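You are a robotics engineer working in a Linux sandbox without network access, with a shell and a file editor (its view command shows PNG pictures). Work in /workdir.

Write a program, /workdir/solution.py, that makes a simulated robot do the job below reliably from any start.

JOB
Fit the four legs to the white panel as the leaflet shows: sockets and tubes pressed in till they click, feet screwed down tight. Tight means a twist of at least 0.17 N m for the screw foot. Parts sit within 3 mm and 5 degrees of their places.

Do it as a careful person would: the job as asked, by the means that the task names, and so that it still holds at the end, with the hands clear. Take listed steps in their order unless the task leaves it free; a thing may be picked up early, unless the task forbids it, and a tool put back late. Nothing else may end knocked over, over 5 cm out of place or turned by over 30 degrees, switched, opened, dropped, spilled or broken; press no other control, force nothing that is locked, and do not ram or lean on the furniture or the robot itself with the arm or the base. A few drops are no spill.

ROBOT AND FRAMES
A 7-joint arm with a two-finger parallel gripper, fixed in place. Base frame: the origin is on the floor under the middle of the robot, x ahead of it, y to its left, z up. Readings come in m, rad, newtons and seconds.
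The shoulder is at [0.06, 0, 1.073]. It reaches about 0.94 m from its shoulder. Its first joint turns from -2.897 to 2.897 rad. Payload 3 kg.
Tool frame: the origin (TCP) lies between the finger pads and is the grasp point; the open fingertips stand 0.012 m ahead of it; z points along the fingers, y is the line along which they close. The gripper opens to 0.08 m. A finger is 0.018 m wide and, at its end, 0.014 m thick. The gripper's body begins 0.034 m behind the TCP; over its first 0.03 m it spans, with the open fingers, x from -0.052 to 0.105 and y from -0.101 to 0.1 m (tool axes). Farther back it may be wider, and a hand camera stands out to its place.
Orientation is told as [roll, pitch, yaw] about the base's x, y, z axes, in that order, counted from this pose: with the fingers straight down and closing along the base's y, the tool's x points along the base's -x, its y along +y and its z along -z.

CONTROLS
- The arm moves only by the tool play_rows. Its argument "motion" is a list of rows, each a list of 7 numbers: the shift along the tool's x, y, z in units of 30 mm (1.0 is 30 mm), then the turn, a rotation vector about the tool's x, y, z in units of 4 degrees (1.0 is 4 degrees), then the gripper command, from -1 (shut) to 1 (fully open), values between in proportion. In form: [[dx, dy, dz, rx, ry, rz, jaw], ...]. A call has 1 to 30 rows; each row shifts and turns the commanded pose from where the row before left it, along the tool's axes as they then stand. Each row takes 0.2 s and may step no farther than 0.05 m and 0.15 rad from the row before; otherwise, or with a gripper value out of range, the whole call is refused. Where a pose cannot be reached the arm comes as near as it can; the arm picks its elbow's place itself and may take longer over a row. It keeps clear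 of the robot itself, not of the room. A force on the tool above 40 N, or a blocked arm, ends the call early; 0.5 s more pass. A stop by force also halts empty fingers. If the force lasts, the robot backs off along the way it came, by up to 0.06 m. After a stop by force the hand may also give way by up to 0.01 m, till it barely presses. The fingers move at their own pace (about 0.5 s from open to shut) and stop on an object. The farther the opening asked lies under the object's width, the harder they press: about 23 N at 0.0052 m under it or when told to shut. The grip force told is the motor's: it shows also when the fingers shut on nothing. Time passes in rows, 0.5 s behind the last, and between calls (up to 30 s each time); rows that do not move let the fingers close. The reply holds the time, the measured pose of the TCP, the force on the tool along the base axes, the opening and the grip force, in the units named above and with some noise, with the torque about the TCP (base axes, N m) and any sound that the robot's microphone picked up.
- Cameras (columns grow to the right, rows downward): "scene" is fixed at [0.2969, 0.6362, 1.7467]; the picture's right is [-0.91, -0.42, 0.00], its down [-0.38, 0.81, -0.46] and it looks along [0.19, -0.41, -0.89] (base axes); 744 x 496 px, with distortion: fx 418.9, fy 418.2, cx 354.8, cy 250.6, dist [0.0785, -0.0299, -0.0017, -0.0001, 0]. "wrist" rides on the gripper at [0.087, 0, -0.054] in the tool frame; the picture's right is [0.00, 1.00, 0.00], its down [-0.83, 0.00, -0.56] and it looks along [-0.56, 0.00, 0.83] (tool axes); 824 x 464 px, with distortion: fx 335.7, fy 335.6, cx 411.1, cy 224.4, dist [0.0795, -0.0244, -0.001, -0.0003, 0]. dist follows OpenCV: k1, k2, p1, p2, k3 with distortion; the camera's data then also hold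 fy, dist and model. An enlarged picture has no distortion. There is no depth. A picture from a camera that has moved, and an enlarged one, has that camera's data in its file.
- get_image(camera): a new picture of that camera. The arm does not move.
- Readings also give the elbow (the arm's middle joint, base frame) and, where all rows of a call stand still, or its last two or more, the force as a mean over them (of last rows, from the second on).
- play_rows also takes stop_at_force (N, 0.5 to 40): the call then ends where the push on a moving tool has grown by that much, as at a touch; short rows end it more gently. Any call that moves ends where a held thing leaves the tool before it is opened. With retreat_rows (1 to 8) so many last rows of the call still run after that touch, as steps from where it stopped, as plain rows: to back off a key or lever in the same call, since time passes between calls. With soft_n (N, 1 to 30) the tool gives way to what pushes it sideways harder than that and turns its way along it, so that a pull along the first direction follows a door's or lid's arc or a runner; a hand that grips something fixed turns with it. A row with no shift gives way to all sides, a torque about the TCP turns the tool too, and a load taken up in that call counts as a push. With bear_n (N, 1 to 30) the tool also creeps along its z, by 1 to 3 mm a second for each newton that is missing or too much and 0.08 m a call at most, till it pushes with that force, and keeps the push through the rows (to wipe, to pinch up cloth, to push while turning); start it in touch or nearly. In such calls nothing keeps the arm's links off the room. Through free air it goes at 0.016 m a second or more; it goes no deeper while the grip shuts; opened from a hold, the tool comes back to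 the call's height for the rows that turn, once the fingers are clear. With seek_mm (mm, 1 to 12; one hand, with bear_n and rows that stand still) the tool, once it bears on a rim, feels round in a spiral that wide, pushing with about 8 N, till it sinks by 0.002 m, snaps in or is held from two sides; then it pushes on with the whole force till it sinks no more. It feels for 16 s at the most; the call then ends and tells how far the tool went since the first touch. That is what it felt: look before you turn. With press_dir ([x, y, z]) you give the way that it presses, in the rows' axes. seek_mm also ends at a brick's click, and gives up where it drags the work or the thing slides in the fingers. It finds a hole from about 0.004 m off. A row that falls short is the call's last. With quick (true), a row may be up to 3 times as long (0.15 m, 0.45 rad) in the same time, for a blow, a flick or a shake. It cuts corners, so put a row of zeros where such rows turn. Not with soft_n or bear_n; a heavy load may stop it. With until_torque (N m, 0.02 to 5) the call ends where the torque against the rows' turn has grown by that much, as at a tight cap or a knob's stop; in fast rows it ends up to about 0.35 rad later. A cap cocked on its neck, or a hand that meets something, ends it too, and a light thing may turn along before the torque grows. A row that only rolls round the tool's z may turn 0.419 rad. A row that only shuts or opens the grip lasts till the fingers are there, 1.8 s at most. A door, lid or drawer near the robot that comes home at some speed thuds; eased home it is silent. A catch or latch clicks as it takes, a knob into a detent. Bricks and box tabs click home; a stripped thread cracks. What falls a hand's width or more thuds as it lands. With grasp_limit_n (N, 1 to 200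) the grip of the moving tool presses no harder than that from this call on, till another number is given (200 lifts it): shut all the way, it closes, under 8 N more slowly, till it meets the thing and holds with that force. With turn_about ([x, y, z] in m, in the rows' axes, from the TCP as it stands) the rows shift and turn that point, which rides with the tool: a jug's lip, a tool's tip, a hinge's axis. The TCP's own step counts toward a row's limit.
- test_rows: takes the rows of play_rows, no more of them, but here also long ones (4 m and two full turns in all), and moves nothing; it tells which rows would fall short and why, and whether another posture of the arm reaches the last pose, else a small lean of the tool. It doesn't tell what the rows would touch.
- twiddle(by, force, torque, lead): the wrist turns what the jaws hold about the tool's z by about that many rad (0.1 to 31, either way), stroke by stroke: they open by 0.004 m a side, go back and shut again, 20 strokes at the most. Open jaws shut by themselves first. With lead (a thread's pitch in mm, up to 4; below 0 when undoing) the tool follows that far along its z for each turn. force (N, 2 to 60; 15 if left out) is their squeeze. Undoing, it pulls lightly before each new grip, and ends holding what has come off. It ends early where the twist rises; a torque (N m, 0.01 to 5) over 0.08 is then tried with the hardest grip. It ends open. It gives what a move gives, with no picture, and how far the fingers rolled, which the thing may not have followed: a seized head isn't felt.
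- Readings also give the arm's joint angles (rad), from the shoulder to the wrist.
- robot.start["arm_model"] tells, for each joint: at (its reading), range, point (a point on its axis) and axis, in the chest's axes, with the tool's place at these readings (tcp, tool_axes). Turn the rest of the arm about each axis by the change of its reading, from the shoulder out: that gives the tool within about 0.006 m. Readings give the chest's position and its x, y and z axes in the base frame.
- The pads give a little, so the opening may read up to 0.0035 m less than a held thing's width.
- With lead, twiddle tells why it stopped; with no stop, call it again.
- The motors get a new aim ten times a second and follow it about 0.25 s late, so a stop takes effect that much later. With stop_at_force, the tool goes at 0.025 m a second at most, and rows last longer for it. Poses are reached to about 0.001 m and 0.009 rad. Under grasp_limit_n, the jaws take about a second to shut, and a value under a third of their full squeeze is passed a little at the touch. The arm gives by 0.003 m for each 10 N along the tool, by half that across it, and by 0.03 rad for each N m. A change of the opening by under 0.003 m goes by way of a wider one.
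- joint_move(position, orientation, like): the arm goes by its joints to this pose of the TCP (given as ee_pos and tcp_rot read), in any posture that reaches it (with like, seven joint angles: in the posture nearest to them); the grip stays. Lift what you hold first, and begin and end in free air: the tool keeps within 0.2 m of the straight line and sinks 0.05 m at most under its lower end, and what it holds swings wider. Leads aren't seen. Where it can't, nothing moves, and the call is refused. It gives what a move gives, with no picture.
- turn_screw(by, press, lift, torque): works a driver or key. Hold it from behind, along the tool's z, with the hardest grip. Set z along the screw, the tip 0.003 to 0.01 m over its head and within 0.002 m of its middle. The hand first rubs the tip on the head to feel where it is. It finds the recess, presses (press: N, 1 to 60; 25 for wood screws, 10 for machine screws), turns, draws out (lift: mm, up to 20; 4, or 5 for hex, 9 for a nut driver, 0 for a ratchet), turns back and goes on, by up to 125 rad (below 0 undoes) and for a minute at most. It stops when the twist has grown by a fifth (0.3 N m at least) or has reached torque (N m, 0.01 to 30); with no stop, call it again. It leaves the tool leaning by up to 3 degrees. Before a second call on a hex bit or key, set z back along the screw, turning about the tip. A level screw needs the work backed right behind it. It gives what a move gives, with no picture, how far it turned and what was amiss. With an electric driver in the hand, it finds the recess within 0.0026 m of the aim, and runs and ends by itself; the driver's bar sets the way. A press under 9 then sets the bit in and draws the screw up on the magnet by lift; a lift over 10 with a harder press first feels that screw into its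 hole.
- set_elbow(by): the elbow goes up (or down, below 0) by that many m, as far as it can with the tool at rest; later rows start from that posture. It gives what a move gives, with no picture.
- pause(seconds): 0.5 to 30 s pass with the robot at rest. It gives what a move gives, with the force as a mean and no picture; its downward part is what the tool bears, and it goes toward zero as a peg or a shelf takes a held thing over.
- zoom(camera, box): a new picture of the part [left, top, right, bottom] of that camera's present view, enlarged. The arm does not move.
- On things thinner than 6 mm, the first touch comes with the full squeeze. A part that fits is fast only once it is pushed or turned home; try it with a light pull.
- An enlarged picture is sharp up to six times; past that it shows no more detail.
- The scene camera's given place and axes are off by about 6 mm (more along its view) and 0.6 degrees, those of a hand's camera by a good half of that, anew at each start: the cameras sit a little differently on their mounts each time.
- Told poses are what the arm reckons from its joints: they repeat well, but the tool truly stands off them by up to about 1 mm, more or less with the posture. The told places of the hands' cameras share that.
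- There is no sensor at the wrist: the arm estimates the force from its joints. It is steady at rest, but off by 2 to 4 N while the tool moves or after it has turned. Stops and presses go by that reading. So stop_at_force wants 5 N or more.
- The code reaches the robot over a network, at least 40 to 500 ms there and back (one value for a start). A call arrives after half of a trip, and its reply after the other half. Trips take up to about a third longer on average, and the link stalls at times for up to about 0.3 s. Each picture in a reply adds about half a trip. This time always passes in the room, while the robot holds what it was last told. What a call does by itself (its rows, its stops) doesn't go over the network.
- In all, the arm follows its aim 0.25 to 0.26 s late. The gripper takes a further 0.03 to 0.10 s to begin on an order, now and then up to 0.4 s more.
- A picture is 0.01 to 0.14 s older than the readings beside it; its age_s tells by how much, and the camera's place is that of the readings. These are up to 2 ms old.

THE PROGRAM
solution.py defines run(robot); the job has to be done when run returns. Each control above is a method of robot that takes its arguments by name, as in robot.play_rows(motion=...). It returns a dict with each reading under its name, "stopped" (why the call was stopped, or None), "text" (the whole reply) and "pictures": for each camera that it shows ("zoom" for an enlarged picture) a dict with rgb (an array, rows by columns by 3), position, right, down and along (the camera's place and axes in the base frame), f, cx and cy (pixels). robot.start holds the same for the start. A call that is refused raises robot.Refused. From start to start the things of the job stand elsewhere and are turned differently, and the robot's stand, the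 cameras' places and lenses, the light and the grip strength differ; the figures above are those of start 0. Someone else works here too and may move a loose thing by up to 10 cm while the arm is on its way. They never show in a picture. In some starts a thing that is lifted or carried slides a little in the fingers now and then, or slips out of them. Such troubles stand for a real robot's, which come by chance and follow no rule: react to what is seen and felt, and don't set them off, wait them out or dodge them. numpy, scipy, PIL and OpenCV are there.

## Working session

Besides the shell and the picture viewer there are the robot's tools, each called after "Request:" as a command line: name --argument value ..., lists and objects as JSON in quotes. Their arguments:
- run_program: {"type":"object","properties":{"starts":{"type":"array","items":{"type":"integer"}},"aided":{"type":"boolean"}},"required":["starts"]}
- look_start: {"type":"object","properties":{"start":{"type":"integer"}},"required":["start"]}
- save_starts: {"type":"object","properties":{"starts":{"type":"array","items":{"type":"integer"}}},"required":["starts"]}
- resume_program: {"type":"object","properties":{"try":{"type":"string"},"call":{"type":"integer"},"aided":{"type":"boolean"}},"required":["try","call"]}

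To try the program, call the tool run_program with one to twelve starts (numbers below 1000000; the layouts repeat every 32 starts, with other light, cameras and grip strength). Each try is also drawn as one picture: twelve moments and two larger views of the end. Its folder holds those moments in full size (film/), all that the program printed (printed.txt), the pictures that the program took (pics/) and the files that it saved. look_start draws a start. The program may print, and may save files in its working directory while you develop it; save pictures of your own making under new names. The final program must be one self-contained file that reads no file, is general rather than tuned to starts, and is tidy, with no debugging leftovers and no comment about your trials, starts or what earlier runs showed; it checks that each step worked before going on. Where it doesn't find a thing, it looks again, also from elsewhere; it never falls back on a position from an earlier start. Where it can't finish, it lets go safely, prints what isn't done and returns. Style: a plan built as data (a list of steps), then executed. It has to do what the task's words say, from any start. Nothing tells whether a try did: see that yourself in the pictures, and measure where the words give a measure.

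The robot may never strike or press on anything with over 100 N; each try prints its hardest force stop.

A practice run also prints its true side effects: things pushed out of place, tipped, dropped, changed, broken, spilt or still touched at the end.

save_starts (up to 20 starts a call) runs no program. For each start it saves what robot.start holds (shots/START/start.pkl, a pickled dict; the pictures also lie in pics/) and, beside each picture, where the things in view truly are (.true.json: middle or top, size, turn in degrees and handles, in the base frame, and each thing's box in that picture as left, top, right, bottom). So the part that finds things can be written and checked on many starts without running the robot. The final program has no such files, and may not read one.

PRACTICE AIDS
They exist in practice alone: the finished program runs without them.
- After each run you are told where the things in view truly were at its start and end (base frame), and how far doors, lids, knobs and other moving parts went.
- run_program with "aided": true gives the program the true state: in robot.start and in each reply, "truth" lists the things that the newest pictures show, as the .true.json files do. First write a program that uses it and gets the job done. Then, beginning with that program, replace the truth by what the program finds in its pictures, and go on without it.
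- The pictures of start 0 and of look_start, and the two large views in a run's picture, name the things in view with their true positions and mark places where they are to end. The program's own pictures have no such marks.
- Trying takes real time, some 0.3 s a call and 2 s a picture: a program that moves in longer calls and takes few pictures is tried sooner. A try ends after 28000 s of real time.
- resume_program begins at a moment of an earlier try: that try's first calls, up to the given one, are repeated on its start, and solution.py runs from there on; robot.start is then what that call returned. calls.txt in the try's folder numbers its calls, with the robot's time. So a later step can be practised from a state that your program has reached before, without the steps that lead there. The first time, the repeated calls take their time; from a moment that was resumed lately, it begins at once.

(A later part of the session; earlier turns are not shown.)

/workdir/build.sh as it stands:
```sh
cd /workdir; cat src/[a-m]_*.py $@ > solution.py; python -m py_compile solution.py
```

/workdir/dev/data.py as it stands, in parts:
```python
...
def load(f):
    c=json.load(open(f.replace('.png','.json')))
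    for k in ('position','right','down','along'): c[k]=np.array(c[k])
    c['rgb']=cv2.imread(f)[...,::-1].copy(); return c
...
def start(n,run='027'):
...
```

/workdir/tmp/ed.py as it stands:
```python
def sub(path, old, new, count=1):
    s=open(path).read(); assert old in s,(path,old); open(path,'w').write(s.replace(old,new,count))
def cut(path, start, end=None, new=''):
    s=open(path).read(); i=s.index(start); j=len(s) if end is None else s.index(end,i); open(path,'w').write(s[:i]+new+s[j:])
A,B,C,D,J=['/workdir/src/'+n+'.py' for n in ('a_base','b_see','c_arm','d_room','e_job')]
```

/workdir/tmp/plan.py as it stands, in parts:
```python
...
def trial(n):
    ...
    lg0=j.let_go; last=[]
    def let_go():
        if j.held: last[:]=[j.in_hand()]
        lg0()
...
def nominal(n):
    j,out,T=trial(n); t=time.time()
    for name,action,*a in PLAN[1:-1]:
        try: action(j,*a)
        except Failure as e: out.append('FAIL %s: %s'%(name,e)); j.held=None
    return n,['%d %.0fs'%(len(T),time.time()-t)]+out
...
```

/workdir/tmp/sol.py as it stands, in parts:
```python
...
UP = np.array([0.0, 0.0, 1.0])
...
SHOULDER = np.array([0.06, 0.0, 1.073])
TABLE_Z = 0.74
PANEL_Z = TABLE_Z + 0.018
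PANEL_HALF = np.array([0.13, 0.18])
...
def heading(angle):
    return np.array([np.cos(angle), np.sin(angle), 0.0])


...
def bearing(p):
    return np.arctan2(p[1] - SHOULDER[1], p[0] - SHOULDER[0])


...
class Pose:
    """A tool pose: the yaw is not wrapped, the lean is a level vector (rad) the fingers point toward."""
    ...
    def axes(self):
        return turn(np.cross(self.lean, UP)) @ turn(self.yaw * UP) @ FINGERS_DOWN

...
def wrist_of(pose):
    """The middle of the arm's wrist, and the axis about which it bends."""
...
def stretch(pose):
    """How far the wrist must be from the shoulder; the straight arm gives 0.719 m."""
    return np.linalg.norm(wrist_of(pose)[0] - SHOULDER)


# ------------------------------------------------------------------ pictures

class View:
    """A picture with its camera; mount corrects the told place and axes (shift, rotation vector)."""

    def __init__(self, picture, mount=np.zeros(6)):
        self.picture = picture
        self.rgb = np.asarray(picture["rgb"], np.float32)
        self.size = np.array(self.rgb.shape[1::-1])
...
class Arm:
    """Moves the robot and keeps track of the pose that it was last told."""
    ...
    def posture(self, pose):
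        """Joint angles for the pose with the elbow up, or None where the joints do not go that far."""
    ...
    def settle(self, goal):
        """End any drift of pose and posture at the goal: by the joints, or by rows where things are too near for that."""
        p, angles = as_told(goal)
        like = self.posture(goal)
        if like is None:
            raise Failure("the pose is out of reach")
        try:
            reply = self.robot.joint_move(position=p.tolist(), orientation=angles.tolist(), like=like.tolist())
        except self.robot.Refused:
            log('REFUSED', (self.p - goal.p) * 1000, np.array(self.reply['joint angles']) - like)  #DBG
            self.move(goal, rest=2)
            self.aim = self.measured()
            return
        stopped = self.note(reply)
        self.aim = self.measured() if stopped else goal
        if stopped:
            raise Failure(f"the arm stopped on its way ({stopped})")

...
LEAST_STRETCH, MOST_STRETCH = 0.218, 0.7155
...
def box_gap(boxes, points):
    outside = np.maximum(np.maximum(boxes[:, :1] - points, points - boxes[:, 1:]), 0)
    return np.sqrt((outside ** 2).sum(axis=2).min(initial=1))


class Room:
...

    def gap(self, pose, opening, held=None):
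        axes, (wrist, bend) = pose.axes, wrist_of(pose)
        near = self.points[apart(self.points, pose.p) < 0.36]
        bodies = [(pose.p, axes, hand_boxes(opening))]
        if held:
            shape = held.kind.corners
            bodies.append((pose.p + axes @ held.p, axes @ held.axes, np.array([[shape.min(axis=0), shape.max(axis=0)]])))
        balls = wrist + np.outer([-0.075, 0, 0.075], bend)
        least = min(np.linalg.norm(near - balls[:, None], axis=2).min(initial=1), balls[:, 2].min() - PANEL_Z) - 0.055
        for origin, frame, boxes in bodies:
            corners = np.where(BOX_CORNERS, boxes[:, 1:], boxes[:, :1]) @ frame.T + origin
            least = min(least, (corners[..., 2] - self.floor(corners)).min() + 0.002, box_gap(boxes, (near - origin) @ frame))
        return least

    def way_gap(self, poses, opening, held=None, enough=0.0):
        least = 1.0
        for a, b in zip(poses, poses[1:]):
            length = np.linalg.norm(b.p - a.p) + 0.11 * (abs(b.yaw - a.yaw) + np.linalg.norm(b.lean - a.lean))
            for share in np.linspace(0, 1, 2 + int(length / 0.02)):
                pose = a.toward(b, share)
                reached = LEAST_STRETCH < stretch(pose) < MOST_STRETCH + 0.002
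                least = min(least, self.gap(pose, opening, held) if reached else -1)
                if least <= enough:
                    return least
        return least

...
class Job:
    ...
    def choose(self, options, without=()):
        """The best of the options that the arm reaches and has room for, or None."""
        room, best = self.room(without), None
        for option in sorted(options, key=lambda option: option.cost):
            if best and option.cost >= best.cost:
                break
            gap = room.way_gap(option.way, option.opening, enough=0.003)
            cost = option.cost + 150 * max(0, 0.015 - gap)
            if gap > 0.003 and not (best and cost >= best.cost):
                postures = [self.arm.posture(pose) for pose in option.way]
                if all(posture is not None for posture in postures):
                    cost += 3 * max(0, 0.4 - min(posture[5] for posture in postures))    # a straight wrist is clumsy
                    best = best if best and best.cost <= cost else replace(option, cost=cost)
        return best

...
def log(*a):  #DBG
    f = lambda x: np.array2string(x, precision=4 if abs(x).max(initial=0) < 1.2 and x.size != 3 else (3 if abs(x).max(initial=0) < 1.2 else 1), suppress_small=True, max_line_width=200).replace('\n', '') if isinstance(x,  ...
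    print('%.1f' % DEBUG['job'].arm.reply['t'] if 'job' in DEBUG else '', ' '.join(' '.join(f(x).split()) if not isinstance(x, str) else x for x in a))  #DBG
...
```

```bash
cd /workdir && python - <<'E'
exec(open('tmp/ed.py').read())
sub(A, '''    return np.linalg.norm(wrist_of(pose)[0] - SHOULDER)
''', '''    return np.linalg.norm(wrist_of(pose)[0] - SHOULDER)


def bend(pose):
    """How far the hand points below the forearm's line (rad); at zero the wrist's joints flip over."""
    wrist, along = wrist_of(pose)[0], pose.axes[:, 2]
    span = np.linalg.norm(wrist - SHOULDER)
    at_wrist = np.arccos(min(1, (span ** 2 + FOREARM ** 2 - UPPER_ARM ** 2) / (2 * span * FOREARM)))
    forearm = np.arcsin((wrist[2] - SHOULDER[2]) / span) - at_wrist - FOREARM_CROOK
    return forearm - np.arctan2(along[2], along @ heading(bearing(wrist)))
''')
sub(A, '''TABLE_Z = 0.74
''', '''UPPER_ARM, FOREARM, FOREARM_CROOK = 0.3266, 0.3928, 0.2116
TABLE_Z = 0.74
''')
sub(D, "reached = LEAST_STRETCH < stretch(pose) < MOST_STRETCH + 0.002", "reached = LEAST_STRETCH < stretch(pose) < MOST_STRETCH + 0.002 and bend(pose) > 0.05")
sub(D, "axes, (wrist, bend) = pose.axes, wrist_of(pose)", "axes, (wrist, hinge) = pose.axes, wrist_of(pose)")
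sub(D, "np.outer([-0.075, 0, 0.075], bend)", "np.outer([-0.075, 0, 0.075], hinge)")
cut(J, "            cost = option.cost + 150 * max(0, 0.015 - gap)", "    def let_go", '''            cost = option.cost + 150 * max(0, 0.015 - gap) + 3 * max(0, 0.4 - min(map(bend, option.way)))
            if gap > 0.003 and not (best and cost >= best.cost):
                if all(self.arm.posture(pose) is not None for pose in option.way):
                    best = replace(option, cost=cost)
        return best

''')
sub(C, '''        try:
            reply = self.robot.joint_move''', '''        if abs(np.array(self.reply['joint angles']) - like).max() > 0.4: log('DRIFT', np.array(self.reply['joint angles']) - like, like)  #DBG
        try:
            reply = self.robot.joint_move''')
E
bash build.sh; head -12 dev/data.py | cut -c1-200; cat > tmp/t20.py <<'E'
exec(open('/workdir/dev/data.py').read())
class Fake: start=pickle.load(open('/workdir/shots/0/start.pkl','rb'))
a=Arm(Fake)
for p,l in [((0.5,0,0.8),0),((0.36,0,0.77),-0.3),((0.8,0.1,0.8),0.3),((0.6,0,1.1),0.5)]:
    P=Pose(np.array(p),0.3,l*heading(bearing(p))); print(bend(P),a.posture(P)[5])
P=Pose(np.array([0.466,-0.271,0.832]),0.1967,0.497*heading(0.1967)); print(bend(P),a.posture(P))
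E
python tmp/t20.py; OMP_NUM_THREADS=1 timeout 560 python tmp/plan.py > tmp/plan_after.txt 2>&1; diff <(sed -E 's/ [0-9]+s$//' tmp/plan_before.txt) <(sed -E 's/ [0-9]+s$//' tmp/plan_after.txt) | cut -c1-150; grep -c FAIL tmp/plan_after.txt
```

```text
import sys,glob,time,pickle,json,os
import numpy as np, cv2
np.set_printoptions(precision=4,suppress=True,linewidth=170)
def load(f):
    c=json.load(open(f.replace('.png','.json')))
    for k in ('position','right','down','along'): c[k]=np.array(c[k])
    c['rgb']=cv2.imread(f)[...,::-1].copy(); return c
src=''.join(open(f).read() for f in sorted(glob.glob('/workdir/src/[a-m]_*.py')))
open('/workdir/tmp/sol.py','w').write(src); sys.path.insert(0,'/workdir/tmp')
from sol import *
def start(n,run='027'):
    d=f'/workdir/runs/{run}_start{n}'
0.2783678160390628 0.2784609882385626
0.4251767448148338 0.42523356402241336
0.38871191507266 0.38892756521503624
0.43940339698678144 0.4395217730016092
-0.0964733606605408 [-0.5582  0.2753 -0.      2.4509  1.4578  0.335  -2.1422]
2c2,6
<      pick foot [ 0.36 -0.15  0.74] tilt 0.00 yaw -0.16 lean [-0.2   0.03  0.  ] cost 0.77 stretch 0.30
---
>      corner [np.float64(1.74)]
>      corner [np.float64(1.73)]
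>      pick foot [ 0.36 -0.15  0.74] tilt 0.00 yaw -0.16 lean [-0.2   0.03  0.  ] cost 0.79 stretch 0.30
>      corner [np.float64(1.77)]
>      corner [np.float64(1.8)]
4a9
>      corner [np.float64(1.68)]
5a11
>      corner [np.float64(1.71)]
6a13
>      corner [np.float64(1.75)]
13,15c20,22
<      set down [ 0.76 -0.2   0.83] yaw -1.06 lean 0.50 slant 0.50 cost 0.96
<      pick tube [ 0.9  -0.27  0.74] tilt 0.00 yaw -0.17 lean [ 0.59 -0.1   0.  ] cost 1.53 stretch 0.70
<      set down [ 0.76 -0.2   0.83] yaw 0.51 lean 0.60 slant 0.60 cost 0.99
---
>      set down [ 0.76 -0.2   0.83] yaw -1.85 lean 0.50 slant 0.50 cost 1.00
>      pick tube [ 0.9  -0.27  0.74] tilt 0.00 yaw -0.44 lean [ 0.54 -0.25  0.  ] cost 1.57 stretch 0.70
>      set down [ 0.76 -0.2   0.83] yaw 1.29 lean 0.60 slant 0.60 cost 1.04
16a24
>      corner [np.float64(1.77)]
18c26,28
<      pick foot [ 0.22 -0.41  0.74] tilt 0.00 yaw 0.98 lean [0.06 0.08 0.  ] cost 0.65 stretch 0.38
---
>      pick foot [ 0.22 -0.41  0.74] tilt 0.00 yaw 0.98 lean [0.06 0.08 0.  ] cost 0.69 stretch 0.38
>      corner [np.float64(1.8)]
>      corner [np.float64(1.93)]
19a30,31
>      corner [np.float64(1.76)]
>      corner [np.float64(1.8)]
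22,23c34,35
<      pick socket [0.69 0.57 0.74] tilt 0.00 yaw 0.52 lean [0.43 0.25 0.  ] cost 1.17 stretch 0.69
<      set down [0.55 0.48 0.77] yaw -0.01 lean 0.50 slant 0.50 cost 0.61
---
>      pick socket [0.69 0.57 0.74] tilt 0.00 yaw 1.05 lean [0.25 0.43 0.  ] cost 1.18 stretch 0.69
>      set down [0.47 0.4  0.77] yaw 2.35 lean 0.50 slant 0.50 cost 0.65
24a37,38
>      corner [np.float64(1.7)]
>      corner [np.float64(1.74)]
26a41,42
>      corner [np.float64(1.71)]
>      corner [np.float64(1.75)]
30a47,50
>      corner [np.float64(1.72)]
>      corner [np.float64(1.74)]
>      corner [np.float64(1.79)]
>      corner [np.float64(1.79)]
34a55,56
>      corner [np.float64(1.76)]
>      corner [np.float64(1.71)]
36,50d57
< 15 12
<      pick socket [0.37 0.14 0.74] tilt 0.00 yaw 0.07 lean [-0.2  -0.01  0.  ] cost 0.60 stretch 0.31
< 16 12
<      no panel
<      pick socket [0.72 0.25 0.74] tilt 0.00 yaw 1.26 lean [0. 0. 0.] cost 1.72 stretch 0.62
<      pick tube [ 0.8  -0.49  0.74] tilt 0.00 yaw -0.65 lean [ 0.48 -0.36  0.  ] cost 1.85 stretch 0.71
<      set down [ 0.47 -0.37  0.83] yaw 0.05 lean 0.60 slant 0.60 cost 1.11
<      pick foot [ 0.83 -0.36  0.74] tilt 0.00 yaw -0.37 lean [ 0.47 -0.18  0.  ] cost 1.40 stretch 0.70
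<      set down [ 0.55 -0.37  0.77] yaw 0.92 lean 0.50 slant 0.50 cost 1.03
< 17 12
<      no panel
<      pick foot [ 0.37 -0.08  0.74] tilt 0.00 yaw -0.17 lean [-0.3   0.05  0.  ] cost 0.79 stretch 0.31
< 18 13
<      pick socket [ 0.37 -0.08  0.74] tilt 0.00 yaw 0.03 lean [-0.3  -0.01  0.  ] cost 0.62 stretch 0.31
< 19 13
52,80c59,566
<      pick foot [ 0.34 -0.21  0.74] tilt 0.00 yaw -0.68 lean [-0.16  0.13  0.  ] cost 0.63 stretch 0.32
<      corner [np.float64(1.85)]
< 20 12
<      pick socket [0.64 0.61 0.74] tilt 0.00 yaw 0.73 lean [0.3  0.27 0.  ] cost 0.81 stretch 0.69
<      pick tube [ 0.89 -0.16  0.74] tilt 0.00 yaw -0.19 lean [ 0.39 -0.08  0.  ] cost 0.80 stretch 0.69
< 21 13
<      pick foot [ 0.38 -0.05  0.74] tilt 0.00 yaw 0.24 lean [-0.29 -0.07  0.  ] cost 0.82 stretch 0.31
< 22 13
<      pick foot [ 0.75 -0.44  0.74] tilt 0.00 yaw -0.52 lean [ 0.26 -0.15  0.  ] cost 0.79 stretch 0.69
< 23 13
<      pick socket [0.64 0.62 0.74] tilt 0.00 yaw 0.49 lean [0.44 0.23 0.  ] cost 1.03 stretch 0.69
<      set down [0.59 0.53 0.77] yaw 0.00 lean 0.50 slant 0.50 cost 0.60
< 24 13
<      pick socket [0.79 0.24 0.74] tilt 0.00 yaw -0.09 lean [ 0.2  -0.02  0.  ] cost 1.76 stretch 0.66
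<      pick tube [ 0.83 -0.31  0.74] tilt 0.00 yaw -0.35 lean [ 0.28 -0.1   0.  ] cost 0.60 stretch 0.69
< 25 13
<      pick foot [0.41 0.03 0.74] tilt 0.00 yaw 0.09 lean [-0.2  -0.02  0.  ] cost 0.64 stretch 0.32
< 26 13
< 27 13
<      pick tube [ 0.85 -0.23  0.74] tilt 0.00 yaw 0.30 lean [0.29 0.09 0.  ] cost 0.65 stretch 0.69
<      pick tube [ 0.87 -0.38  0.74] tilt 0.00 yaw -0.38 lean [ 0.56 -0.22  0.  ] cost 2.14 stretch 0.71
<      set down [ 0.63 -0.46  0.83] yaw 0.10 lean 0.60 slant 0.60 cost 0.88
<      pick foot [ 0.42 -0.1   0.74] tilt 0.00 yaw -0.33 lean [-0.09  0.03  0.  ] cost 0.69 stretch 0.32
< 28 13
<      pick socket [0.66 0.55 0.74] tilt 0.00 yaw 0.54 lean [0.17 0.1  0.  ] cost 0.60 stretch 0.70
< 29 12
< 30 13
< 31 13
<      pick foot [ 0.35 -0.06  0.74] tilt 0.00 yaw 0.09 lean [-0.3  -0.03  0.  ] cost 0.81 stretch 0.29
---
> 15 12
>      pick socket [0.37 0.14 0.74] tilt 0.00 yaw 0.07 lean [-0.3  -0.02  0.  ] cost 0.63 stretch 0.33
>      corner [np.float64(1.73)]
>      corner [np.float64(1.72)]
>      corner [np.float64(1.76)]
>      corner [np.float64(1.79)]
> multiprocessing.pool.RemoteTraceback: 
> """
> Traceback (most recent call last):
>     result = (True, func(*args, **kwds))
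>                     ~~~~^^^^^^^^^^^^^^^
>   File "/workdir/tmp/plan.py", line 52, in nominal
>     try: action(j,*a)
>          ~~~~~~^^^^^^
>   File "/workdir/tmp/sol.py", line 1311, in put_foot
>     self.secure(leg)
>     ~~~~~~~~~~~^^^^^
>   File "/workdir/tmp/plan.py", line 46, in <lambda>
>     j.secure=lambda leg:(j.press_top(leg,8),j.press_corner(leg,8,0)) if len(leg.parts)>1 and (leg.tight or len(leg.parts)==2) else None
>                                             ~~~~~~~~~~~~~~^^^^^^^^^
>   File "/workdir/tmp/sol.py", line 1273, in press_corner
>     corners.append(self.choose(options, [leg.parts[SOCKET]]))
>                                          ~~~~~~~~~^^^^^^^^
> KeyError: Kind(name='socket', solids=[array([[ 0.02696629,  0.02068612,  0.01      ],
>        [ 0.02669858,  0.02203199,  0.01      ],
>        [ 0.02617345,  0.02329978,  0.01      ],
>        [ 0.02541107,  0.02444075,  0.01      ],
>        [ 0.02444075,  0.02541107,  0.01      ],
>        [ 0.02329978,  0.02617345,  0.01      ],
>        [ 0.02203199,  0.02669858,  0.01      ],
>        [ 0.02068612,  0.02696629,  0.01      ],
>        [-0.02068612,  0.02696629,  0.01      ],
>        [-0.02203199,  0.02669858,  0.01      ],
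>        [-0.02329978,  0.02617345,  0.01      ],
>        [-0.02444075,  0.02541107,  0.01      ],
>        [-0.02541107,  0.02444075,  0.01      ],
>        [-0.02617345,  0.02329978,  0.01      ],
>        [-0.02669858,  0.02203199,  0.01      ],
>        [-0.02696629,  0.02068612,  0.01      ],
>        [-0.02696629, -0.02068612,  0.01      ],
>        [-0.02669858, -0.02203199,  0.01      ],
>        [-0.02617345, -0.02329978,  0.01      ],
>        [-0.02541107, -0.02444075,  0.01      ],
>        [-0.02444075, -0.02541107,  0.01      ],
>        [-0.02329978, -0.02617345,  0.01      ],
>        [-0.02203199, -0.02669858,  0.01      ],
>        [-0.02068612, -0.02696629,  0.01      ],
>        [ 0.02068612, -0.02696629,  0.01      ],
>        [ 0.02203199, -0.02669858,  0.01      ],
>        [ 0.02329978, -0.02617345,  0.01      ],
>        [ 0.02444075, -0.02541107,  0.01      ],
>        [ 0.02541107, -0.02444075,  0.01      ],
>        [ 0.02617345, -0.02329978,  0.01      ],
>        [ 0.02669858, -0.02203199,  0.01      ],
>        [ 0.02696629, -0.02068612,  0.01      ],
>        [ 0.02696629,  0.02068612,  0.014     ],
>        [ 0.02669858,  0.02203199,  0.014     ],
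>        [ 0.02617345,  0.02329978,  0.014     ],
>        [ 0.02541107,  0.02444075,  0.014     ],
>        [ 0.02444075,  0.02541107,  0.014     ],
>        [ 0.02329978,  0.02617345,  0.014     ],
>        [ 0.02203199,  0.02669858,  0.014     ],
>        [ 0.02068612,  0.02696629,  0.014     ],
>        [-0.02068612,  0.02696629,  0.014     ],
>        [-0.02203199,  0.02669858,  0.014     ],
>        [-0.02329978,  0.02617345,  0.014     ],
>        [-0.02444075,  0.02541107,  0.014     ],
>        [-0.02541107,  0.02444075,  0.014     ],
>        [-0.02617345,  0.02329978,  0.014     ],
>        [-0.02669858,  0.02203199,  0.014     ],
>        [-0.02696629,  0.02068612,  0.014     ],
>        [-0.02696629, -0.02068612,  0.014     ],
>        [-0.02669858, -0.02203199,  0.014     ],
>        [-0.02617345, -0.02329978,  0.014     ],
>        [-0.02541107, -0.02444075,  0.014     ],
>        [-0.02444075, -0.02541107,  0.014     ],
>        [-0.02329978, -0.02617345,  0.014     ],
>        [-0.02203199, -0.02669858,  0.014     ],
>        [-0.02068612, -0.02696629,  0.014     ],
>        [ 0.02068612, -0.02696629,  0.014     ],
>        [ 0.02203199, -0.02669858,  0.014     ],
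>        [ 0.02329978, -0.02617345,  0.014     ],
>        [ 0.02444075, -0.02541107,  0.014     ],
>        [ 0.02541107, -0.02444075,  0.014     ],
>        [ 0.02617345, -0.02329978,  0.014     ],
>        [ 0.02669858, -0.02203199,  0.014     ],
>        [ 0.02696629, -0.02068612,  0.014     ]]), array([[ 0.02040129,  0.00200935,  0.014     ],
>        [ 0.01961728,  0.00595084,  0.014     ],
>        [ 0.01807939,  0.00966363,  0.014     ],
>        [ 0.01584671,  0.01300506,  0.014     ],
>        [ 0.01300506,  0.01584671,  0.014     ],
>        [ 0.00966363,  0.01807939,  0.014     ],
>        [ 0.00595084,  0.01961728,  0.014     ],
>        [ 0.00200935,  0.02040129,  0.014     ],
>        [-0.00200935,  0.02040129,  0.014     ],
>        [-0.00595084,  0.01961728,  0.014     ],
>        [-0.00966363,  0.01807939,  0.014     ],
>        [-0.01300506,  0.01584671,  0.014     ],
>        [-0.01584671,  0.01300506,  0.014     ],
>        [-0.01807939,  0.00966363,  0.014     ],
>        [-0.01961728,  0.00595084,  0.014     ],
>        [-0.02040129,  0.00200935,  0.014     ],
>        [-0.02040129, -0.00200935,  0.014     ],
>        [-0.01961728, -0.00595084,  0.014     ],
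>        [-0.01807939, -0.00966363,  0.014     ],
>        [-0.01584671, -0.01300506,  0.014     ],
>        [-0.01300506, -0.01584671,  0.014     ],
>        [-0.00966363, -0.01807939,  0.014     ],
>        [-0.00595084, -0.01961728,  0.014     ],
>        [-0.00200935, -0.02040129,  0.014     ],
>        [ 0.00200935, -0.02040129,  0.014     ],
>        [ 0.00595084, -0.01961728,  0.014     ],
>        [ 0.00966363, -0.01807939,  0.014     ],
>        [ 0.01300506, -0.01584671,  0.014     ],
>        [ 0.01584671, -0.01300506,  0.014     ],
>        [ 0.01807939, -0.00966363,  0.014     ],
>        [ 0.01961728, -0.00595084,  0.014     ],
>        [ 0.02040129, -0.00200935,  0.014     ],
>        [ 0.02040129,  0.00200935,  0.036     ],
>        [ 0.01961728,  0.00595084,  0.036     ],
>        [ 0.01807939,  0.00966363,  0.036     ],
>        [ 0.01584671,  0.01300506,  0.036     ],
>        [ 0.01300506,  0.01584671,  0.036     ],
>        [ 0.00966363,  0.01807939,  0.036     ],
>        [ 0.00595084,  0.01961728,  0.036     ],
>        [ 0.00200935,  0.02040129,  0.036     ],
>        [-0.00200935,  0.02040129,  0.036     ],
>        [-0.00595084,  0.01961728,  0.036     ],
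>        [-0.00966363,  0.01807939,  0.036     ],
>        [-0.01300506,  0.01584671,  0.036     ],
>        [-0.01584671,  0.01300506,  0.036     ],
>        [-0.01807939,  0.00966363,  0.036     ],
>        [-0.01961728,  0.00595084,  0.036     ],
>        [-0.02040129,  0.00200935,  0.036     ],
>        [-0.02040129, -0.00200935,  0.036     ],
>        [-0.01961728, -0.00595084,  0.036     ],
>        [-0.01807939, -0.00966363,  0.036     ],
>        [-0.01584671, -0.01300506,  0.036     ],
>        [-0.01300506, -0.01584671,  0.036     ],
>        [-0.00966363, -0.01807939,  0.036     ],
>        [-0.00595084, -0.01961728,  0.036     ],
>        [-0.00200935, -0.02040129,  0.036     ],
>        [ 0.00200935, -0.02040129,  0.036     ],
>        [ 0.00595084, -0.01961728,  0.036     ],
>        [ 0.00966363, -0.01807939,  0.036     ],
>        [ 0.01300506, -0.01584671,  0.036     ],
>        [ 0.01584671, -0.01300506,  0.036     ],
>        [ 0.01807939, -0.00966363,  0.036     ],
>        [ 0.01961728, -0.00595084,  0.036     ],
>        [ 0.02040129, -0.00200935,  0.036     ]]), array([[0.01946455, 0.01743506, 0.        ],
>        [0.01743506, 0.01946455, 0.        ],
>        [0.01456494, 0.01946455, 0.        ],
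>        [0.01253545, 0.01743506, 0.        ],
>        [0.01253545, 0.01456494, 0.        ],
>        [0.01456494, 0.01253545, 0.        ],
>        [0.01743506, 0.01253545, 0.        ],
>        [0.01946455, 0.01456494, 0.        ],
>        [0.01946455, 0.01743506, 0.01      ],
>        [0.01743506, 0.01946455, 0.01      ],
>        [0.01456494, 0.01946455, 0.01      ],
>        [0.01253545, 0.01743506, 0.01      ],
>        [0.01253545, 0.01456494, 0.01      ],
>        [0.01456494, 0.01253545, 0.01      ],
>        [0.01743506, 0.01253545, 0.01      ],
>        [0.01946455, 0.01456494, 0.01      ]]), array([[ 0.01946455, -0.01456494,  0.        ],
>        [ 0.01743506, -0.01253545,  0.        ],
>        [ 0.01456494, -0.01253545,  0.        ],
>        [ 0.01253545, -0.01456494,  0.        ],
>        [ 0.01253545, -0.01743506,  0.        ],
>        [ 0.01456494, -0.01946455,  0.        ],
>        [ 0.01743506, -0.01946455,  0.        ],
>        [ 0.01946455, -0.01743506,  0.        ],
>        [ 0.01946455, -0.01456494,  0.01      ],
>        [ 0.01743506, -0.01253545,  0.01      ],
>        [ 0.01456494, -0.01253545,  0.01      ],
>        [ 0.01253545, -0.01456494,  0.01      ],
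>        [ 0.01253545, -0.01743506,  0.01      ],
>        [ 0.01456494, -0.01946455,  0.01      ],
>        [ 0.01743506, -0.01946455,  0.01      ],
>        [ 0.01946455, -0.01743506,  0.01      ]]), array([[-0.01253545, -0.01456494,  0.        ],
>        [-0.01456494, -0.01253545,  0.        ],
>        [-0.01743506, -0.01253545,  0.        ],
>        [-0.01946455, -0.01456494,  0.        ],
>        [-0.01946455, -0.01743506,  0.        ],
>        [-0.01743506, -0.01946455,  0.        ],
>        [-0.01456494, -0.01946455,  0.        ],
>        [-0.01253545, -0.01743506,  0.        ],
>        [-0.01253545, -0.01456494,  0.01      ],
>        [-0.01456494, -0.01253545,  0.01      ],
>        [-0.01743506, -0.01253545,  0.01      ],
>        [-0.01946455, -0.01456494,  0.01      ],
>        [-0.01946455, -0.01743506,  0.01      ],
>        [-0.01743506, -0.01946455,  0.01      ],
>        [-0.01456494, -0.01946455,  0.01      ],
>        [-0.01253545, -0.01743506,  0.01      ]]), array([[-0.01253545,  0.01743506,  0.        ],
>        [-0.01456494,  0.01946455,  0.        ],
>        [-0.01743506,  0.01946455,  0.        ],
>        [-0.01946455,  0.01743506,  0.        ],
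>        [-0.01946455,  0.01456494,  0.        ],
>        [-0.01743506,  0.01253545,  0.        ],
>        [-0.01456494,  0.01253545,  0.        ],
>        [-0.01253545,  0.01456494,  0.        ],
>        [-0.01253545,  0.01743506,  0.01      ],
>        [-0.01456494,  0.01946455,  0.01      ],
>        [-0.01743506,  0.01946455,  0.01      ],
>        [-0.01946455,  0.01743506,  0.01      ],
>        [-0.01946455,  0.01456494,  0.01      ],
>        [-0.01743506,  0.01253545,  0.01      ],
>        [-0.01456494,  0.01253545,  0.01      ],
>        [-0.01253545,  0.01456494,  0.01      ]])], within=array([[ 0.02318222,  0.00621166,  0.014     ],
>        [ 0.01697056,  0.01697056,  0.014     ],
>        [ 0.00621166,  0.02318222,  0.014     ],
>        [-0.00621166,  0.02318222,  0.014     ],
>        [-0.01697056,  0.01697056,  0.014     ],
>        [-0.02318222,  0.00621166,  0.014     ],
>        [-0.02318222, -0.00621166,  0.014     ],
>        [-0.01697056, -0.01697056,  0.014     ],
>        [-0.00621166, -0.02318222,  0.014     ],
>        [ 0.00621166, -0.02318222,  0.014     ],
>        [ 0.01697056, -0.01697056,  0.014     ],
>        [ 0.02318222, -0.00621166,  0.014     ],
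>        [ 0.00848528,  0.00848528,  0.014     ],
>        [-0.00848528,  0.00848528,  0.014     ],
>        [-0.00848528, -0.00848528,  0.014     ],
>        [ 0.00848528, -0.00848528,  0.014     ],
>        [ 0.01642074,  0.00439992,  0.036     ],
>        [ 0.01202082,  0.01202082,  0.036     ],
>        [ 0.00439992,  0.01642074,  0.036     ],
>        [-0.00439992,  0.01642074,  0.036     ],
>        [-0.01202082,  0.01202082,  0.036     ],
>        [-0.01642074,  0.00439992,  0.036     ],
>        [-0.01642074, -0.00439992,  0.036     ],
>        [-0.01202082, -0.01202082,  0.036     ],
>        [-0.00439992, -0.01642074,  0.036     ],
>        [ 0.00439992, -0.01642074,  0.036     ],
>        [ 0.01202082, -0.01202082,  0.036     ],
>        [ 0.01642074, -0.00439992,  0.036     ],
>        [ 0.00601041,  0.00601041,  0.036     ],
>        [-0.00601041,  0.00601041,  0.036     ],
>        [-0.00601041, -0.00601041,  0.036     ],
>        [ 0.00601041, -0.00601041,  0.036     ]]), around=array([[ 0.04049522,  0.00641381,  0.014     ],
>        [ 0.03653127,  0.01861361,  0.014     ],
>        [ 0.02899138,  0.02899138,  0.014     ],
>        [ 0.01861361,  0.03653127,  0.014     ],
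>        [ 0.00641381,  0.04049522,  0.014     ],
>        [-0.00641381,  0.04049522,  0.014     ],
>        [-0.01861361,  0.03653127,  0.014     ],
>        [-0.02899138,  0.02899138,  0.014     ],
>        [-0.03653127,  0.01861361,  0.014     ],
>        [-0.04049522,  0.00641381,  0.014     ],
>        [-0.04049522, -0.00641381,  0.014     ],
>        [-0.03653127, -0.01861361,  0.014     ],
>        [-0.02899138, -0.02899138,  0.014     ],
>        [-0.01861361, -0.03653127,  0.014     ],
>        [-0.00641381, -0.04049522,  0.014     ],
>        [ 0.00641381, -0.04049522,  0.014     ],
>        [ 0.01861361, -0.03653127,  0.014     ],
>        [ 0.02899138, -0.02899138,  0.014     ],
>        [ 0.03653127, -0.01861361,  0.014     ],
>        [ 0.04049522, -0.00641381,  0.014     ]]), shade=(0, 0.95))
> """
> 
> The above exception was the direct cause of the following exception:
> 
> Traceback (most recent call last):
>   File "/workdir/tmp/plan.py", line 76, in <module>
>     for n,out in it: print(n,'\n     '.join(out))
>                  ^^
>     raise value
> KeyError: Kind(name='socket', solids=[array([[ 0.027 ,  0.0207,  0.01  ],
>        [ 0.0267,  0.022 ,  0.01  ],
>        [ 0.0262,  0.0233,  0.01  ],
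>        [ 0.0254,  0.0244,  0.01  ],
>        [ 0.0244,  0.0254,  0.01  ],
>        [ 0.0233,  0.0262,  0.01  ],
>        [ 0.022 ,  0.0267,  0.01  ],
>        [ 0.0207,  0.027 ,  0.01  ],
>        [-0.0207,  0.027 ,  0.01  ],
>        [-0.022 ,  0.0267,  0.01  ],
>        [-0.0233,  0.0262,  0.01  ],
>        [-0.0244,  0.0254,  0.01  ],
>        [-0.0254,  0.0244,  0.01  ],
>        [-0.0262,  0.0233,  0.01  ],
>        [-0.0267,  0.022 ,  0.01  ],
>        [-0.027 ,  0.0207,  0.01  ],
>        [-0.027 , -0.0207,  0.01  ],
>        [-0.0267, -0.022 ,  0.01  ],
>        [-0.0262, -0.0233,  0.01  ],
>        [-0.0254, -0.0244,  0.01  ],
>        [-0.0244, -0.0254,  0.01  ],
>        [-0.0233, -0.0262,  0.01  ],
>        [-0.022 , -0.0267,  0.01  ],
>        [-0.0207, -0.027 ,  0.01  ],
>        [ 0.0207, -0.027 ,  0.01  ],
>        [ 0.022 , -0.0267,  0.01  ],
>        [ 0.0233, -0.0262,  0.01  ],
>        [ 0.0244, -0.0254,  0.01  ],
>        [ 0.0254, -0.0244,  0.01  ],
>        [ 0.0262, -0.0233,  0.01  ],
>        [ 0.0267, -0.022 ,  0.01  ],
>        [ 0.027 , -0.0207,  0.01  ],
>        [ 0.027 ,  0.0207,  0.014 ],
>        [ 0.0267,  0.022 ,  0.014 ],
>        [ 0.0262,  0.0233,  0.014 ],
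>        [ 0.0254,  0.0244,  0.014 ],
>        [ 0.0244,  0.0254,  0.014 ],
>        [ 0.0233,  0.0262,  0.014 ],
>        [ 0.022 ,  0.0267,  0.014 ],
>        [ 0.0207,  0.027 ,  0.014 ],
>        [-0.0207,  0.027 ,  0.014 ],
>        [-0.022 ,  0.0267,  0.014 ],
>        [-0.0233,  0.0262,  0.014 ],
>        [-0.0244,  0.0254,  0.014 ],
>        [-0.0254,  0.0244,  0.014 ],
>        [-0.0262,  0.0233,  0.014 ],
>        [-0.0267,  0.022 ,  0.014 ],
>        [-0.027 ,  0.0207,  0.014 ],
>        [-0.027 , -0.0207,  0.014 ],
>        [-0.0267, -0.022 ,  0.014 ],
>        [-0.0262, -0.0233,  0.014 ],
>        [-0.0254, -0.0244,  0.014 ],
>        [-0.0244, -0.0254,  0.014 ],
>        [-0.0233, -0.0262,  0.014 ],
>        [-0.022 , -0.0267,  0.014 ],
>        [-0.0207, -0.027 ,  0.014 ],
>        [ 0.0207, -0.027 ,  0.014 ],
>        [ 0.022 , -0.0267,  0.014 ],
>        [ 0.0233, -0.0262,  0.014 ],
>        [ 0.0244, -0.0254,  0.014 ],
>        [ 0.0254, -0.0244,  0.014 ],
>        [ 0.0262, -0.0233,  0.014 ],
>        [ 0.0267, -0.022 ,  0.014 ],
>        [ 0.027 , -0.0207,  0.014 ]]), array([[ 0.0204,  0.002 ,  0.014 ],
>        [ 0.0196,  0.006 ,  0.014 ],
>        [ 0.0181,  0.0097,  0.014 ],
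>        [ 0.0158,  0.013 ,  0.014 ],
>        [ 0.013 ,  0.0158,  0.014 ],
>        [ 0.0097,  0.0181,  0.014 ],
>        [ 0.006 ,  0.0196,  0.014 ],
>        [ 0.002 ,  0.0204,  0.014 ],
>        [-0.002 ,  0.0204,  0.014 ],
>        [-0.006 ,  0.0196,  0.014 ],
>        [-0.0097,  0.0181,  0.014 ],
>        [-0.013 ,  0.0158,  0.014 ],
>        [-0.0158,  0.013 ,  0.014 ],
>        [-0.0181,  0.0097,  0.014 ],
>        [-0.0196,  0.006 ,  0.014 ],
>        [-0.0204,  0.002 ,  0.014 ],
>        [-0.0204, -0.002 ,  0.014 ],
>        [-0.0196, -0.006 ,  0.014 ],
>        [-0.0181, -0.0097,  0.014 ],
>        [-0.0158, -0.013 ,  0.014 ],
>        [-0.013 , -0.0158,  0.014 ],
>        [-0.0097, -0.0181,  0.014 ],
>        [-0.006 , -0.0196,  0.014 ],
>        [-0.002 , -0.0204,  0.014 ],
>        [ 0.002 , -0.0204,  0.014 ],
>        [ 0.006 , -0.0196,  0.014 ],
>        [ 0.0097, -0.0181,  0.014 ],
>        [ 0.013 , -0.0158,  0.014 ],
>        [ 0.0158, -0.013 ,  0.014 ],
>        [ 0.0181, -0.0097,  0.014 ],
>        [ 0.0196, -0.006 ,  0.014 ],
>        [ 0.0204, -0.002 ,  0.014 ],
>        [ 0.0204,  0.002 ,  0.036 ],
>        [ 0.0196,  0.006 ,  0.036 ],
>        [ 0.0181,  0.0097,  0.036 ],
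>        [ 0.0158,  0.013 ,  0.036 ],
>        [ 0.013 ,  0.0158,  0.036 ],
>        [ 0.0097,  0.0181,  0.036 ],
>        [ 0.006 ,  0.0196,  0.036 ],
>        [ 0.002 ,  0.0204,  0.036 ],
>        [-0.002 ,  0.0204,  0.036 ],
>        [-0.006 ,  0.0196,  0.036 ],
>        [-0.0097,  0.0181,  0.036 ],
>        [-0.013 ,  0.0158,  0.036 ],
>        [-0.0158,  0.013 ,  0.036 ],
>        [-0.0181,  0.0097,  0.036 ],
>        [-0.0196,  0.006 ,  0.036 ],
>        [-0.0204,  0.002 ,  0.036 ],
>        [-0.0204, -0.002 ,  0.036 ],
>        [-0.0196, -0.006 ,  0.036 ],
>        [-0.0181, -0.0097,  0.036 ],
>        [-0.0158, -0.013 ,  0.036 ],
>        [-0.013 , -0.0158,  0.036 ],
>        [-0.0097, -0.0181,  0.036 ],
>        [-0.006 , -0.0196,  0.036 ],
>        [-0.002 , -0.0204,  0.036 ],
>        [ 0.002 , -0.0204,  0.036 ],
>        [ 0.006 , -0.0196,  0.036 ],
>        [ 0.0097, -0.0181,  0.036 ],
>        [ 0.013 , -0.0158,  0.036 ],
>        [ 0.0158, -0.013 ,  0.036 ],
>        [ 0.0181, -0.0097,  0.036 ],
>        [ 0.0196, -0.006 ,  0.036 ],
>        [ 0.0204, -0.002 ,  0.036 ]]), array([[0.0195, 0.0174, 0.    ],
>        [0.0174, 0.0195, 0.    ],
>        [0.0146, 0.0195, 0.    ],
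>        [0.0125, 0.0174, 0.    ],
>        [0.0125, 0.0146, 0.    ],
>        [0.0146, 0.0125, 0.    ],
>        [0.0174, 0.0125, 0.    ],
>        [0.0195, 0.0146, 0.    ],
>        [0.0195, 0.0174, 0.01  ],
>        [0.0174, 0.0195, 0.01  ],
>        [0.0146, 0.0195, 0.01  ],
>        [0.0125, 0.0174, 0.01  ],
>        [0.0125, 0.0146, 0.01  ],
>        [0.0146, 0.0125, 0.01  ],
>        [0.0174, 0.0125, 0.01  ],
>        [0.0195, 0.0146, 0.01  ]]), array([[ 0.0195, -0.0146,  0.    ],
>        [ 0.0174, -0.0125,  0.    ],
>        [ 0.0146, -0.0125,  0.    ],
>        [ 0.0125, -0.0146,  0.    ],
>        [ 0.0125, -0.0174,  0.    ],
>        [ 0.0146, -0.0195,  0.    ],
>        [ 0.0174, -0.0195,  0.    ],
>        [ 0.0195, -0.0174,  0.    ],
>        [ 0.0195, -0.0146,  0.01  ],
>        [ 0.0174, -0.0125,  0.01  ],
>        [ 0.0146, -0.0125,  0.01  ],
>        [ 0.0125, -0.0146,  0.01  ],
>        [ 0.0125, -0.0174,  0.01  ],
>        [ 0.0146, -0.0195,  0.01  ],
>        [ 0.0174, -0.0195,  0.01  ],
>        [ 0.0195, -0.0174,  0.01  ]]), array([[-0.0125, -0.0146,  0.    ],
>        [-0.0146, -0.0125,  0.    ],
>        [-0.0174, -0.0125,  0.    ],
>        [-0.0195, -0.0146,  0.    ],
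>        [-0.0195, -0.0174,  0.    ],
>        [-0.0174, -0.0195,  0.    ],
>        [-0.0146, -0.0195,  0.    ],
>        [-0.0125, -0.0174,  0.    ],
>        [-0.0125, -0.0146,  0.01  ],
>        [-0.0146, -0.0125,  0.01  ],
>        [-0.0174, -0.0125,  0.01  ],
>        [-0.0195, -0.0146,  0.01  ],
>        [-0.0195, -0.0174,  0.01  ],
>        [-0.0174, -0.0195,  0.01  ],
>        [-0.0146, -0.0195,  0.01  ],
>        [-0.0125, -0.0174,  0.01  ]]), array([[-0.0125,  0.0174,  0.    ],
>        [-0.0146,  0.0195,  0.    ],
>        [-0.0174,  0.0195,  0.    ],
>        [-0.0195,  0.0174,  0.    ],
>        [-0.0195,  0.0146,  0.    ],
>        [-0.0174,  0.0125,  0.    ],
>        [-0.0146,  0.0125,  0.    ],
>        [-0.0125,  0.0146,  0.    ],
>        [-0.0125,  0.0174,  0.01  ],
>        [-0.0146,  0.0195,  0.01  ],
>        [-0.0174,  0.0195,  0.01  ],
>        [-0.0195,  0.0174,  0.01  ],
>        [-0.0195,  0.0146,  0.01  ],
>        [-0.0174,  0.0125,  0.01  ],
>        [-0.0146,  0.0125,  0.01  ],
>        [-0.0125,  0.0146,  0.01  ]])], within=array([[ 0.0232,  0.0062,  0.014 ],
>        [ 0.017 ,  0.017 ,  0.014 ],
>        [ 0.0062,  0.0232,  0.014 ],
>        [-0.0062,  0.0232,  0.014 ],
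>        [-0.017 ,  0.017 ,  0.014 ],
>        [-0.0232,  0.0062,  0.014 ],
>        [-0.0232, -0.0062,  0.014 ],
>        [-0.017 , -0.017 ,  0.014 ],
>        [-0.0062, -0.0232,  0.014 ],
>        [ 0.0062, -0.0232,  0.014 ],
>        [ 0.017 , -0.017 ,  0.014 ],
>        [ 0.0232, -0.0062,  0.014 ],
>        [ 0.0085,  0.0085,  0.014 ],
>        [-0.0085,  0.0085,  0.014 ],
>        [-0.0085, -0.0085,  0.014 ],
>        [ 0.0085, -0.0085,  0.014 ],
>        [ 0.0164,  0.0044,  0.036 ],
>        [ 0.012 ,  0.012 ,  0.036 ],
>        [ 0.0044,  0.0164,  0.036 ],
>        [-0.0044,  0.0164,  0.036 ],
>        [-0.012 ,  0.012 ,  0.036 ],
>        [-0.0164,  0.0044,  0.036 ],
>        [-0.0164, -0.0044,  0.036 ],
>        [-0.012 , -0.012 ,  0.036 ],
>        [-0.0044, -0.0164,  0.036 ],
>        [ 0.0044, -0.0164,  0.036 ],
>        [ 0.012 , -0.012 ,  0.036 ],
>        [ 0.0164, -0.0044,  0.036 ],
>        [ 0.006 ,  0.006 ,  0.036 ],
>        [-0.006 ,  0.006 ,  0.036 ],
>        [-0.006 , -0.006 ,  0.036 ],
>        [ 0.006 , -0.006 ,  0.036 ]]), around=array([[ 0.0405,  0.0064,  0.014 ],
>        [ 0.0365,  0.0186,  0.014 ],
>        [ 0.029 ,  0.029 ,  0.014 ],
>        [ 0.0186,  0.0365,  0.014 ],
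>        [ 0.0064,  0.0405,  0.014 ],
>        [-0.0064,  0.0405,  0.014 ],
>        [-0.0186,  0.0365,  0.014 ],
>        [-0.029 ,  0.029 ,  0.014 ],
>        [-0.0365,  0.0186,  0.014 ],
>        [-0.0405,  0.0064,  0.014 ],
>        [-0.0405, -0.0064,  0.014 ],
>        [-0.0365, -0.0186,  0.014 ],
>        [-0.029 , -0.029 ,  0.014 ],
>        [-0.0186, -0.0365,  0.014 ],
>        [-0.0064, -0.0405,  0.014 ],
>        [ 0.0064, -0.0405,  0.014 ],
>        [ 0.0186, -0.0365,  0.014 ],
>        [ 0.029 , -0.029 ,  0.014 ],
>        [ 0.0365, -0.0186,  0.014 ],
>        [ 0.0405, -0.0064,  0.014 ]]), shade=(0, 0.95))
0
```

```bash
cd /workdir && python - <<'E'
exec(open('tmp/ed.py').read())
cut(A, 'def bend(pose):', '# ------------------------------------------------------------------ pictures', '''def bend(pose):
    """How far the hand points below or beside the forearm's line (rad); near zero the wrist's joints flip over."""
    wrist, along = wrist_of(pose)[0], pose.axes[:, 2]
    span, ahead = np.linalg.norm(wrist - SHOULDER), heading(bearing(wrist))
    at_wrist = np.arccos(min(1, (span ** 2 + FOREARM ** 2 - UPPER_ARM ** 2) / (2 * span * FOREARM)))
    forearm = np.arcsin((wrist[2] - SHOULDER[2]) / span) - at_wrist - FOREARM_CROOK
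    return np.hypot(max(0, forearm - np.arctan2(along[2], along @ ahead)), along @ np.cross(UP, ahead))


''')
sub(D, "bend(pose) > 0.05", "bend(pose) > 0.12")
sub('tmp/plan.py', "except Failure as e: out.append('FAIL %s: %s'%(name,e)); j.held=None", "except (Failure,KeyError) as e: out.append('FAIL %s: %s'%(name,str(e)[:50].replace(chr(10),''))); j.held=None")
E
bash build.sh; python tmp/t20.py 2>&1 | tail -5; OMP_NUM_THREADS=1 timeout 570 python tmp/plan.py > tmp/plan_after.txt 2>&1; for f in before after; do echo $f $(grep -c "^[0-9]" tmp/plan_$f.txt) corners1=$(grep -c "corner \[np" tmp/plan_$f.txt) corners0=$(grep -c "corner \[\]" tmp/plan_$f.txt) setdown=$(grep -c "set down" tmp/plan_$f.txt); done; grep -B3 -E "FAIL|UNREACH|SETTLE" tmp/plan_after.txt | head -30 | cut -c1-150
```

```text
0.2783678160390628 0.2784609882385626
0.4251767448148338 0.42523356402241336
0.38871191507266 0.38892756521503624
0.43940339698678144 0.4395217730016092
0.37562973819679163 [-0.5582  0.2753 -0.      2.4509  1.4578  0.335  -2.1422]
before 32 corners1=3 corners0=0 setdown=8
after 32 corners1=1 corners0=0 setdown=8
     pick socket [0.37 0.14 0.74] tilt 0.00 yaw 0.07 lean [-0.2  -0.01  0.  ] cost 0.61 stretch 0.31
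16 12 18s
     no panel
     FAIL press in socket 3: there is no room for the hand at the leg
--
     set down [ 0.47 -0.37  0.83] yaw 0.05 lean 0.60 slant 0.60 cost 1.11
     pick foot [ 0.83 -0.36  0.74] tilt 0.00 yaw -0.37 lean [ 0.47 -0.18  0.  ] cost 1.40 stretch 0.70
     set down [ 0.55 -0.37  0.77] yaw 0.92 lean 0.50 slant 0.50 cost 1.03
     FAIL put on foot 3: Kind(name='socket', solids=[array([[ 0.02696629,  
     FAIL screw down foot 3: Kind(name='socket', solids=[array([[ 0.02696629,  
--
18 13 17s
     pick socket [ 0.37 -0.08  0.74] tilt 0.00 yaw 0.03 lean [-0.3  -0.01  0.  ] cost 0.62 stretch 0.31
19 13 19s
     FAIL press in socket 3: there is no room for the hand at the leg
     pick foot [ 0.34 -0.21  0.74] tilt 0.00 yaw -0.68 lean [-0.16  0.13  0.  ] cost 0.63 stretch 0.32
     FAIL put on foot 3: Kind(name='socket', solids=[array([[ 0.02696629,  
     FAIL screw down foot 3: Kind(name='socket', solids=[array([[ 0.02696629,  
```

```bash
cd /workdir && python - <<'E'
exec(open('tmp/ed.py').read())
sub(D, " and bend(pose) > 0.12", "")
sub(D, '''    def gap(self, pose, opening, held=None):
''', '''    def gap(self, pose, opening, held=None):
        """The least distance to anything; a straight wrist counts as a near miss too."""
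''')
sub(D, '''box_gap(boxes, (near - origin) @ frame))
        return least
''', '''box_gap(boxes, (near - origin) @ frame))
        return min(least, 0.004 + 0.1 * bend(pose))
''')
E
bash build.sh; OMP_NUM_THREADS=1 timeout 570 python tmp/plan.py > tmp/plan_after.txt 2>&1; for f in before after; do echo $f $(grep -c "^[0-9]" tmp/plan_$f.txt) corners1=$(grep -c "corner \[np" tmp/plan_$f.txt) corners0=$(grep -c "corner \[\]" tmp/plan_$f.txt) setdown=$(grep -c "set down" tmp/plan_$f.txt); done; grep -B3 -E "FAIL|UNREACH|SETTLE" tmp/plan_after.txt | head -30 | cut -c1-150
```

```text
before 32 corners1=3 corners0=0 setdown=8
after 32 corners1=3 corners0=0 setdown=8
```

```bash
cd /workdir && OMP_NUM_THREADS=1 timeout 570 python tmp/plan.py lying 80 > tmp/lying.txt 2>&1; grep -c " ok " tmp/lying.txt; grep -v " ok " tmp/lying.txt | head -20 | cut -c1-170
```

```text
79
46 tube [ 0.51 -0.07] rel [-0.08 -0.21] tilt 1.5 dir [1.  0.3] n=0 FAIL no tube was found within reach 1s
51 tube [ 0.83 -0.1 ] rel [ 0.18 -0.1 ] tilt 1.5 dir [ 0.4 -0.9] n=0 FAIL no tube was found within reach 2s
```

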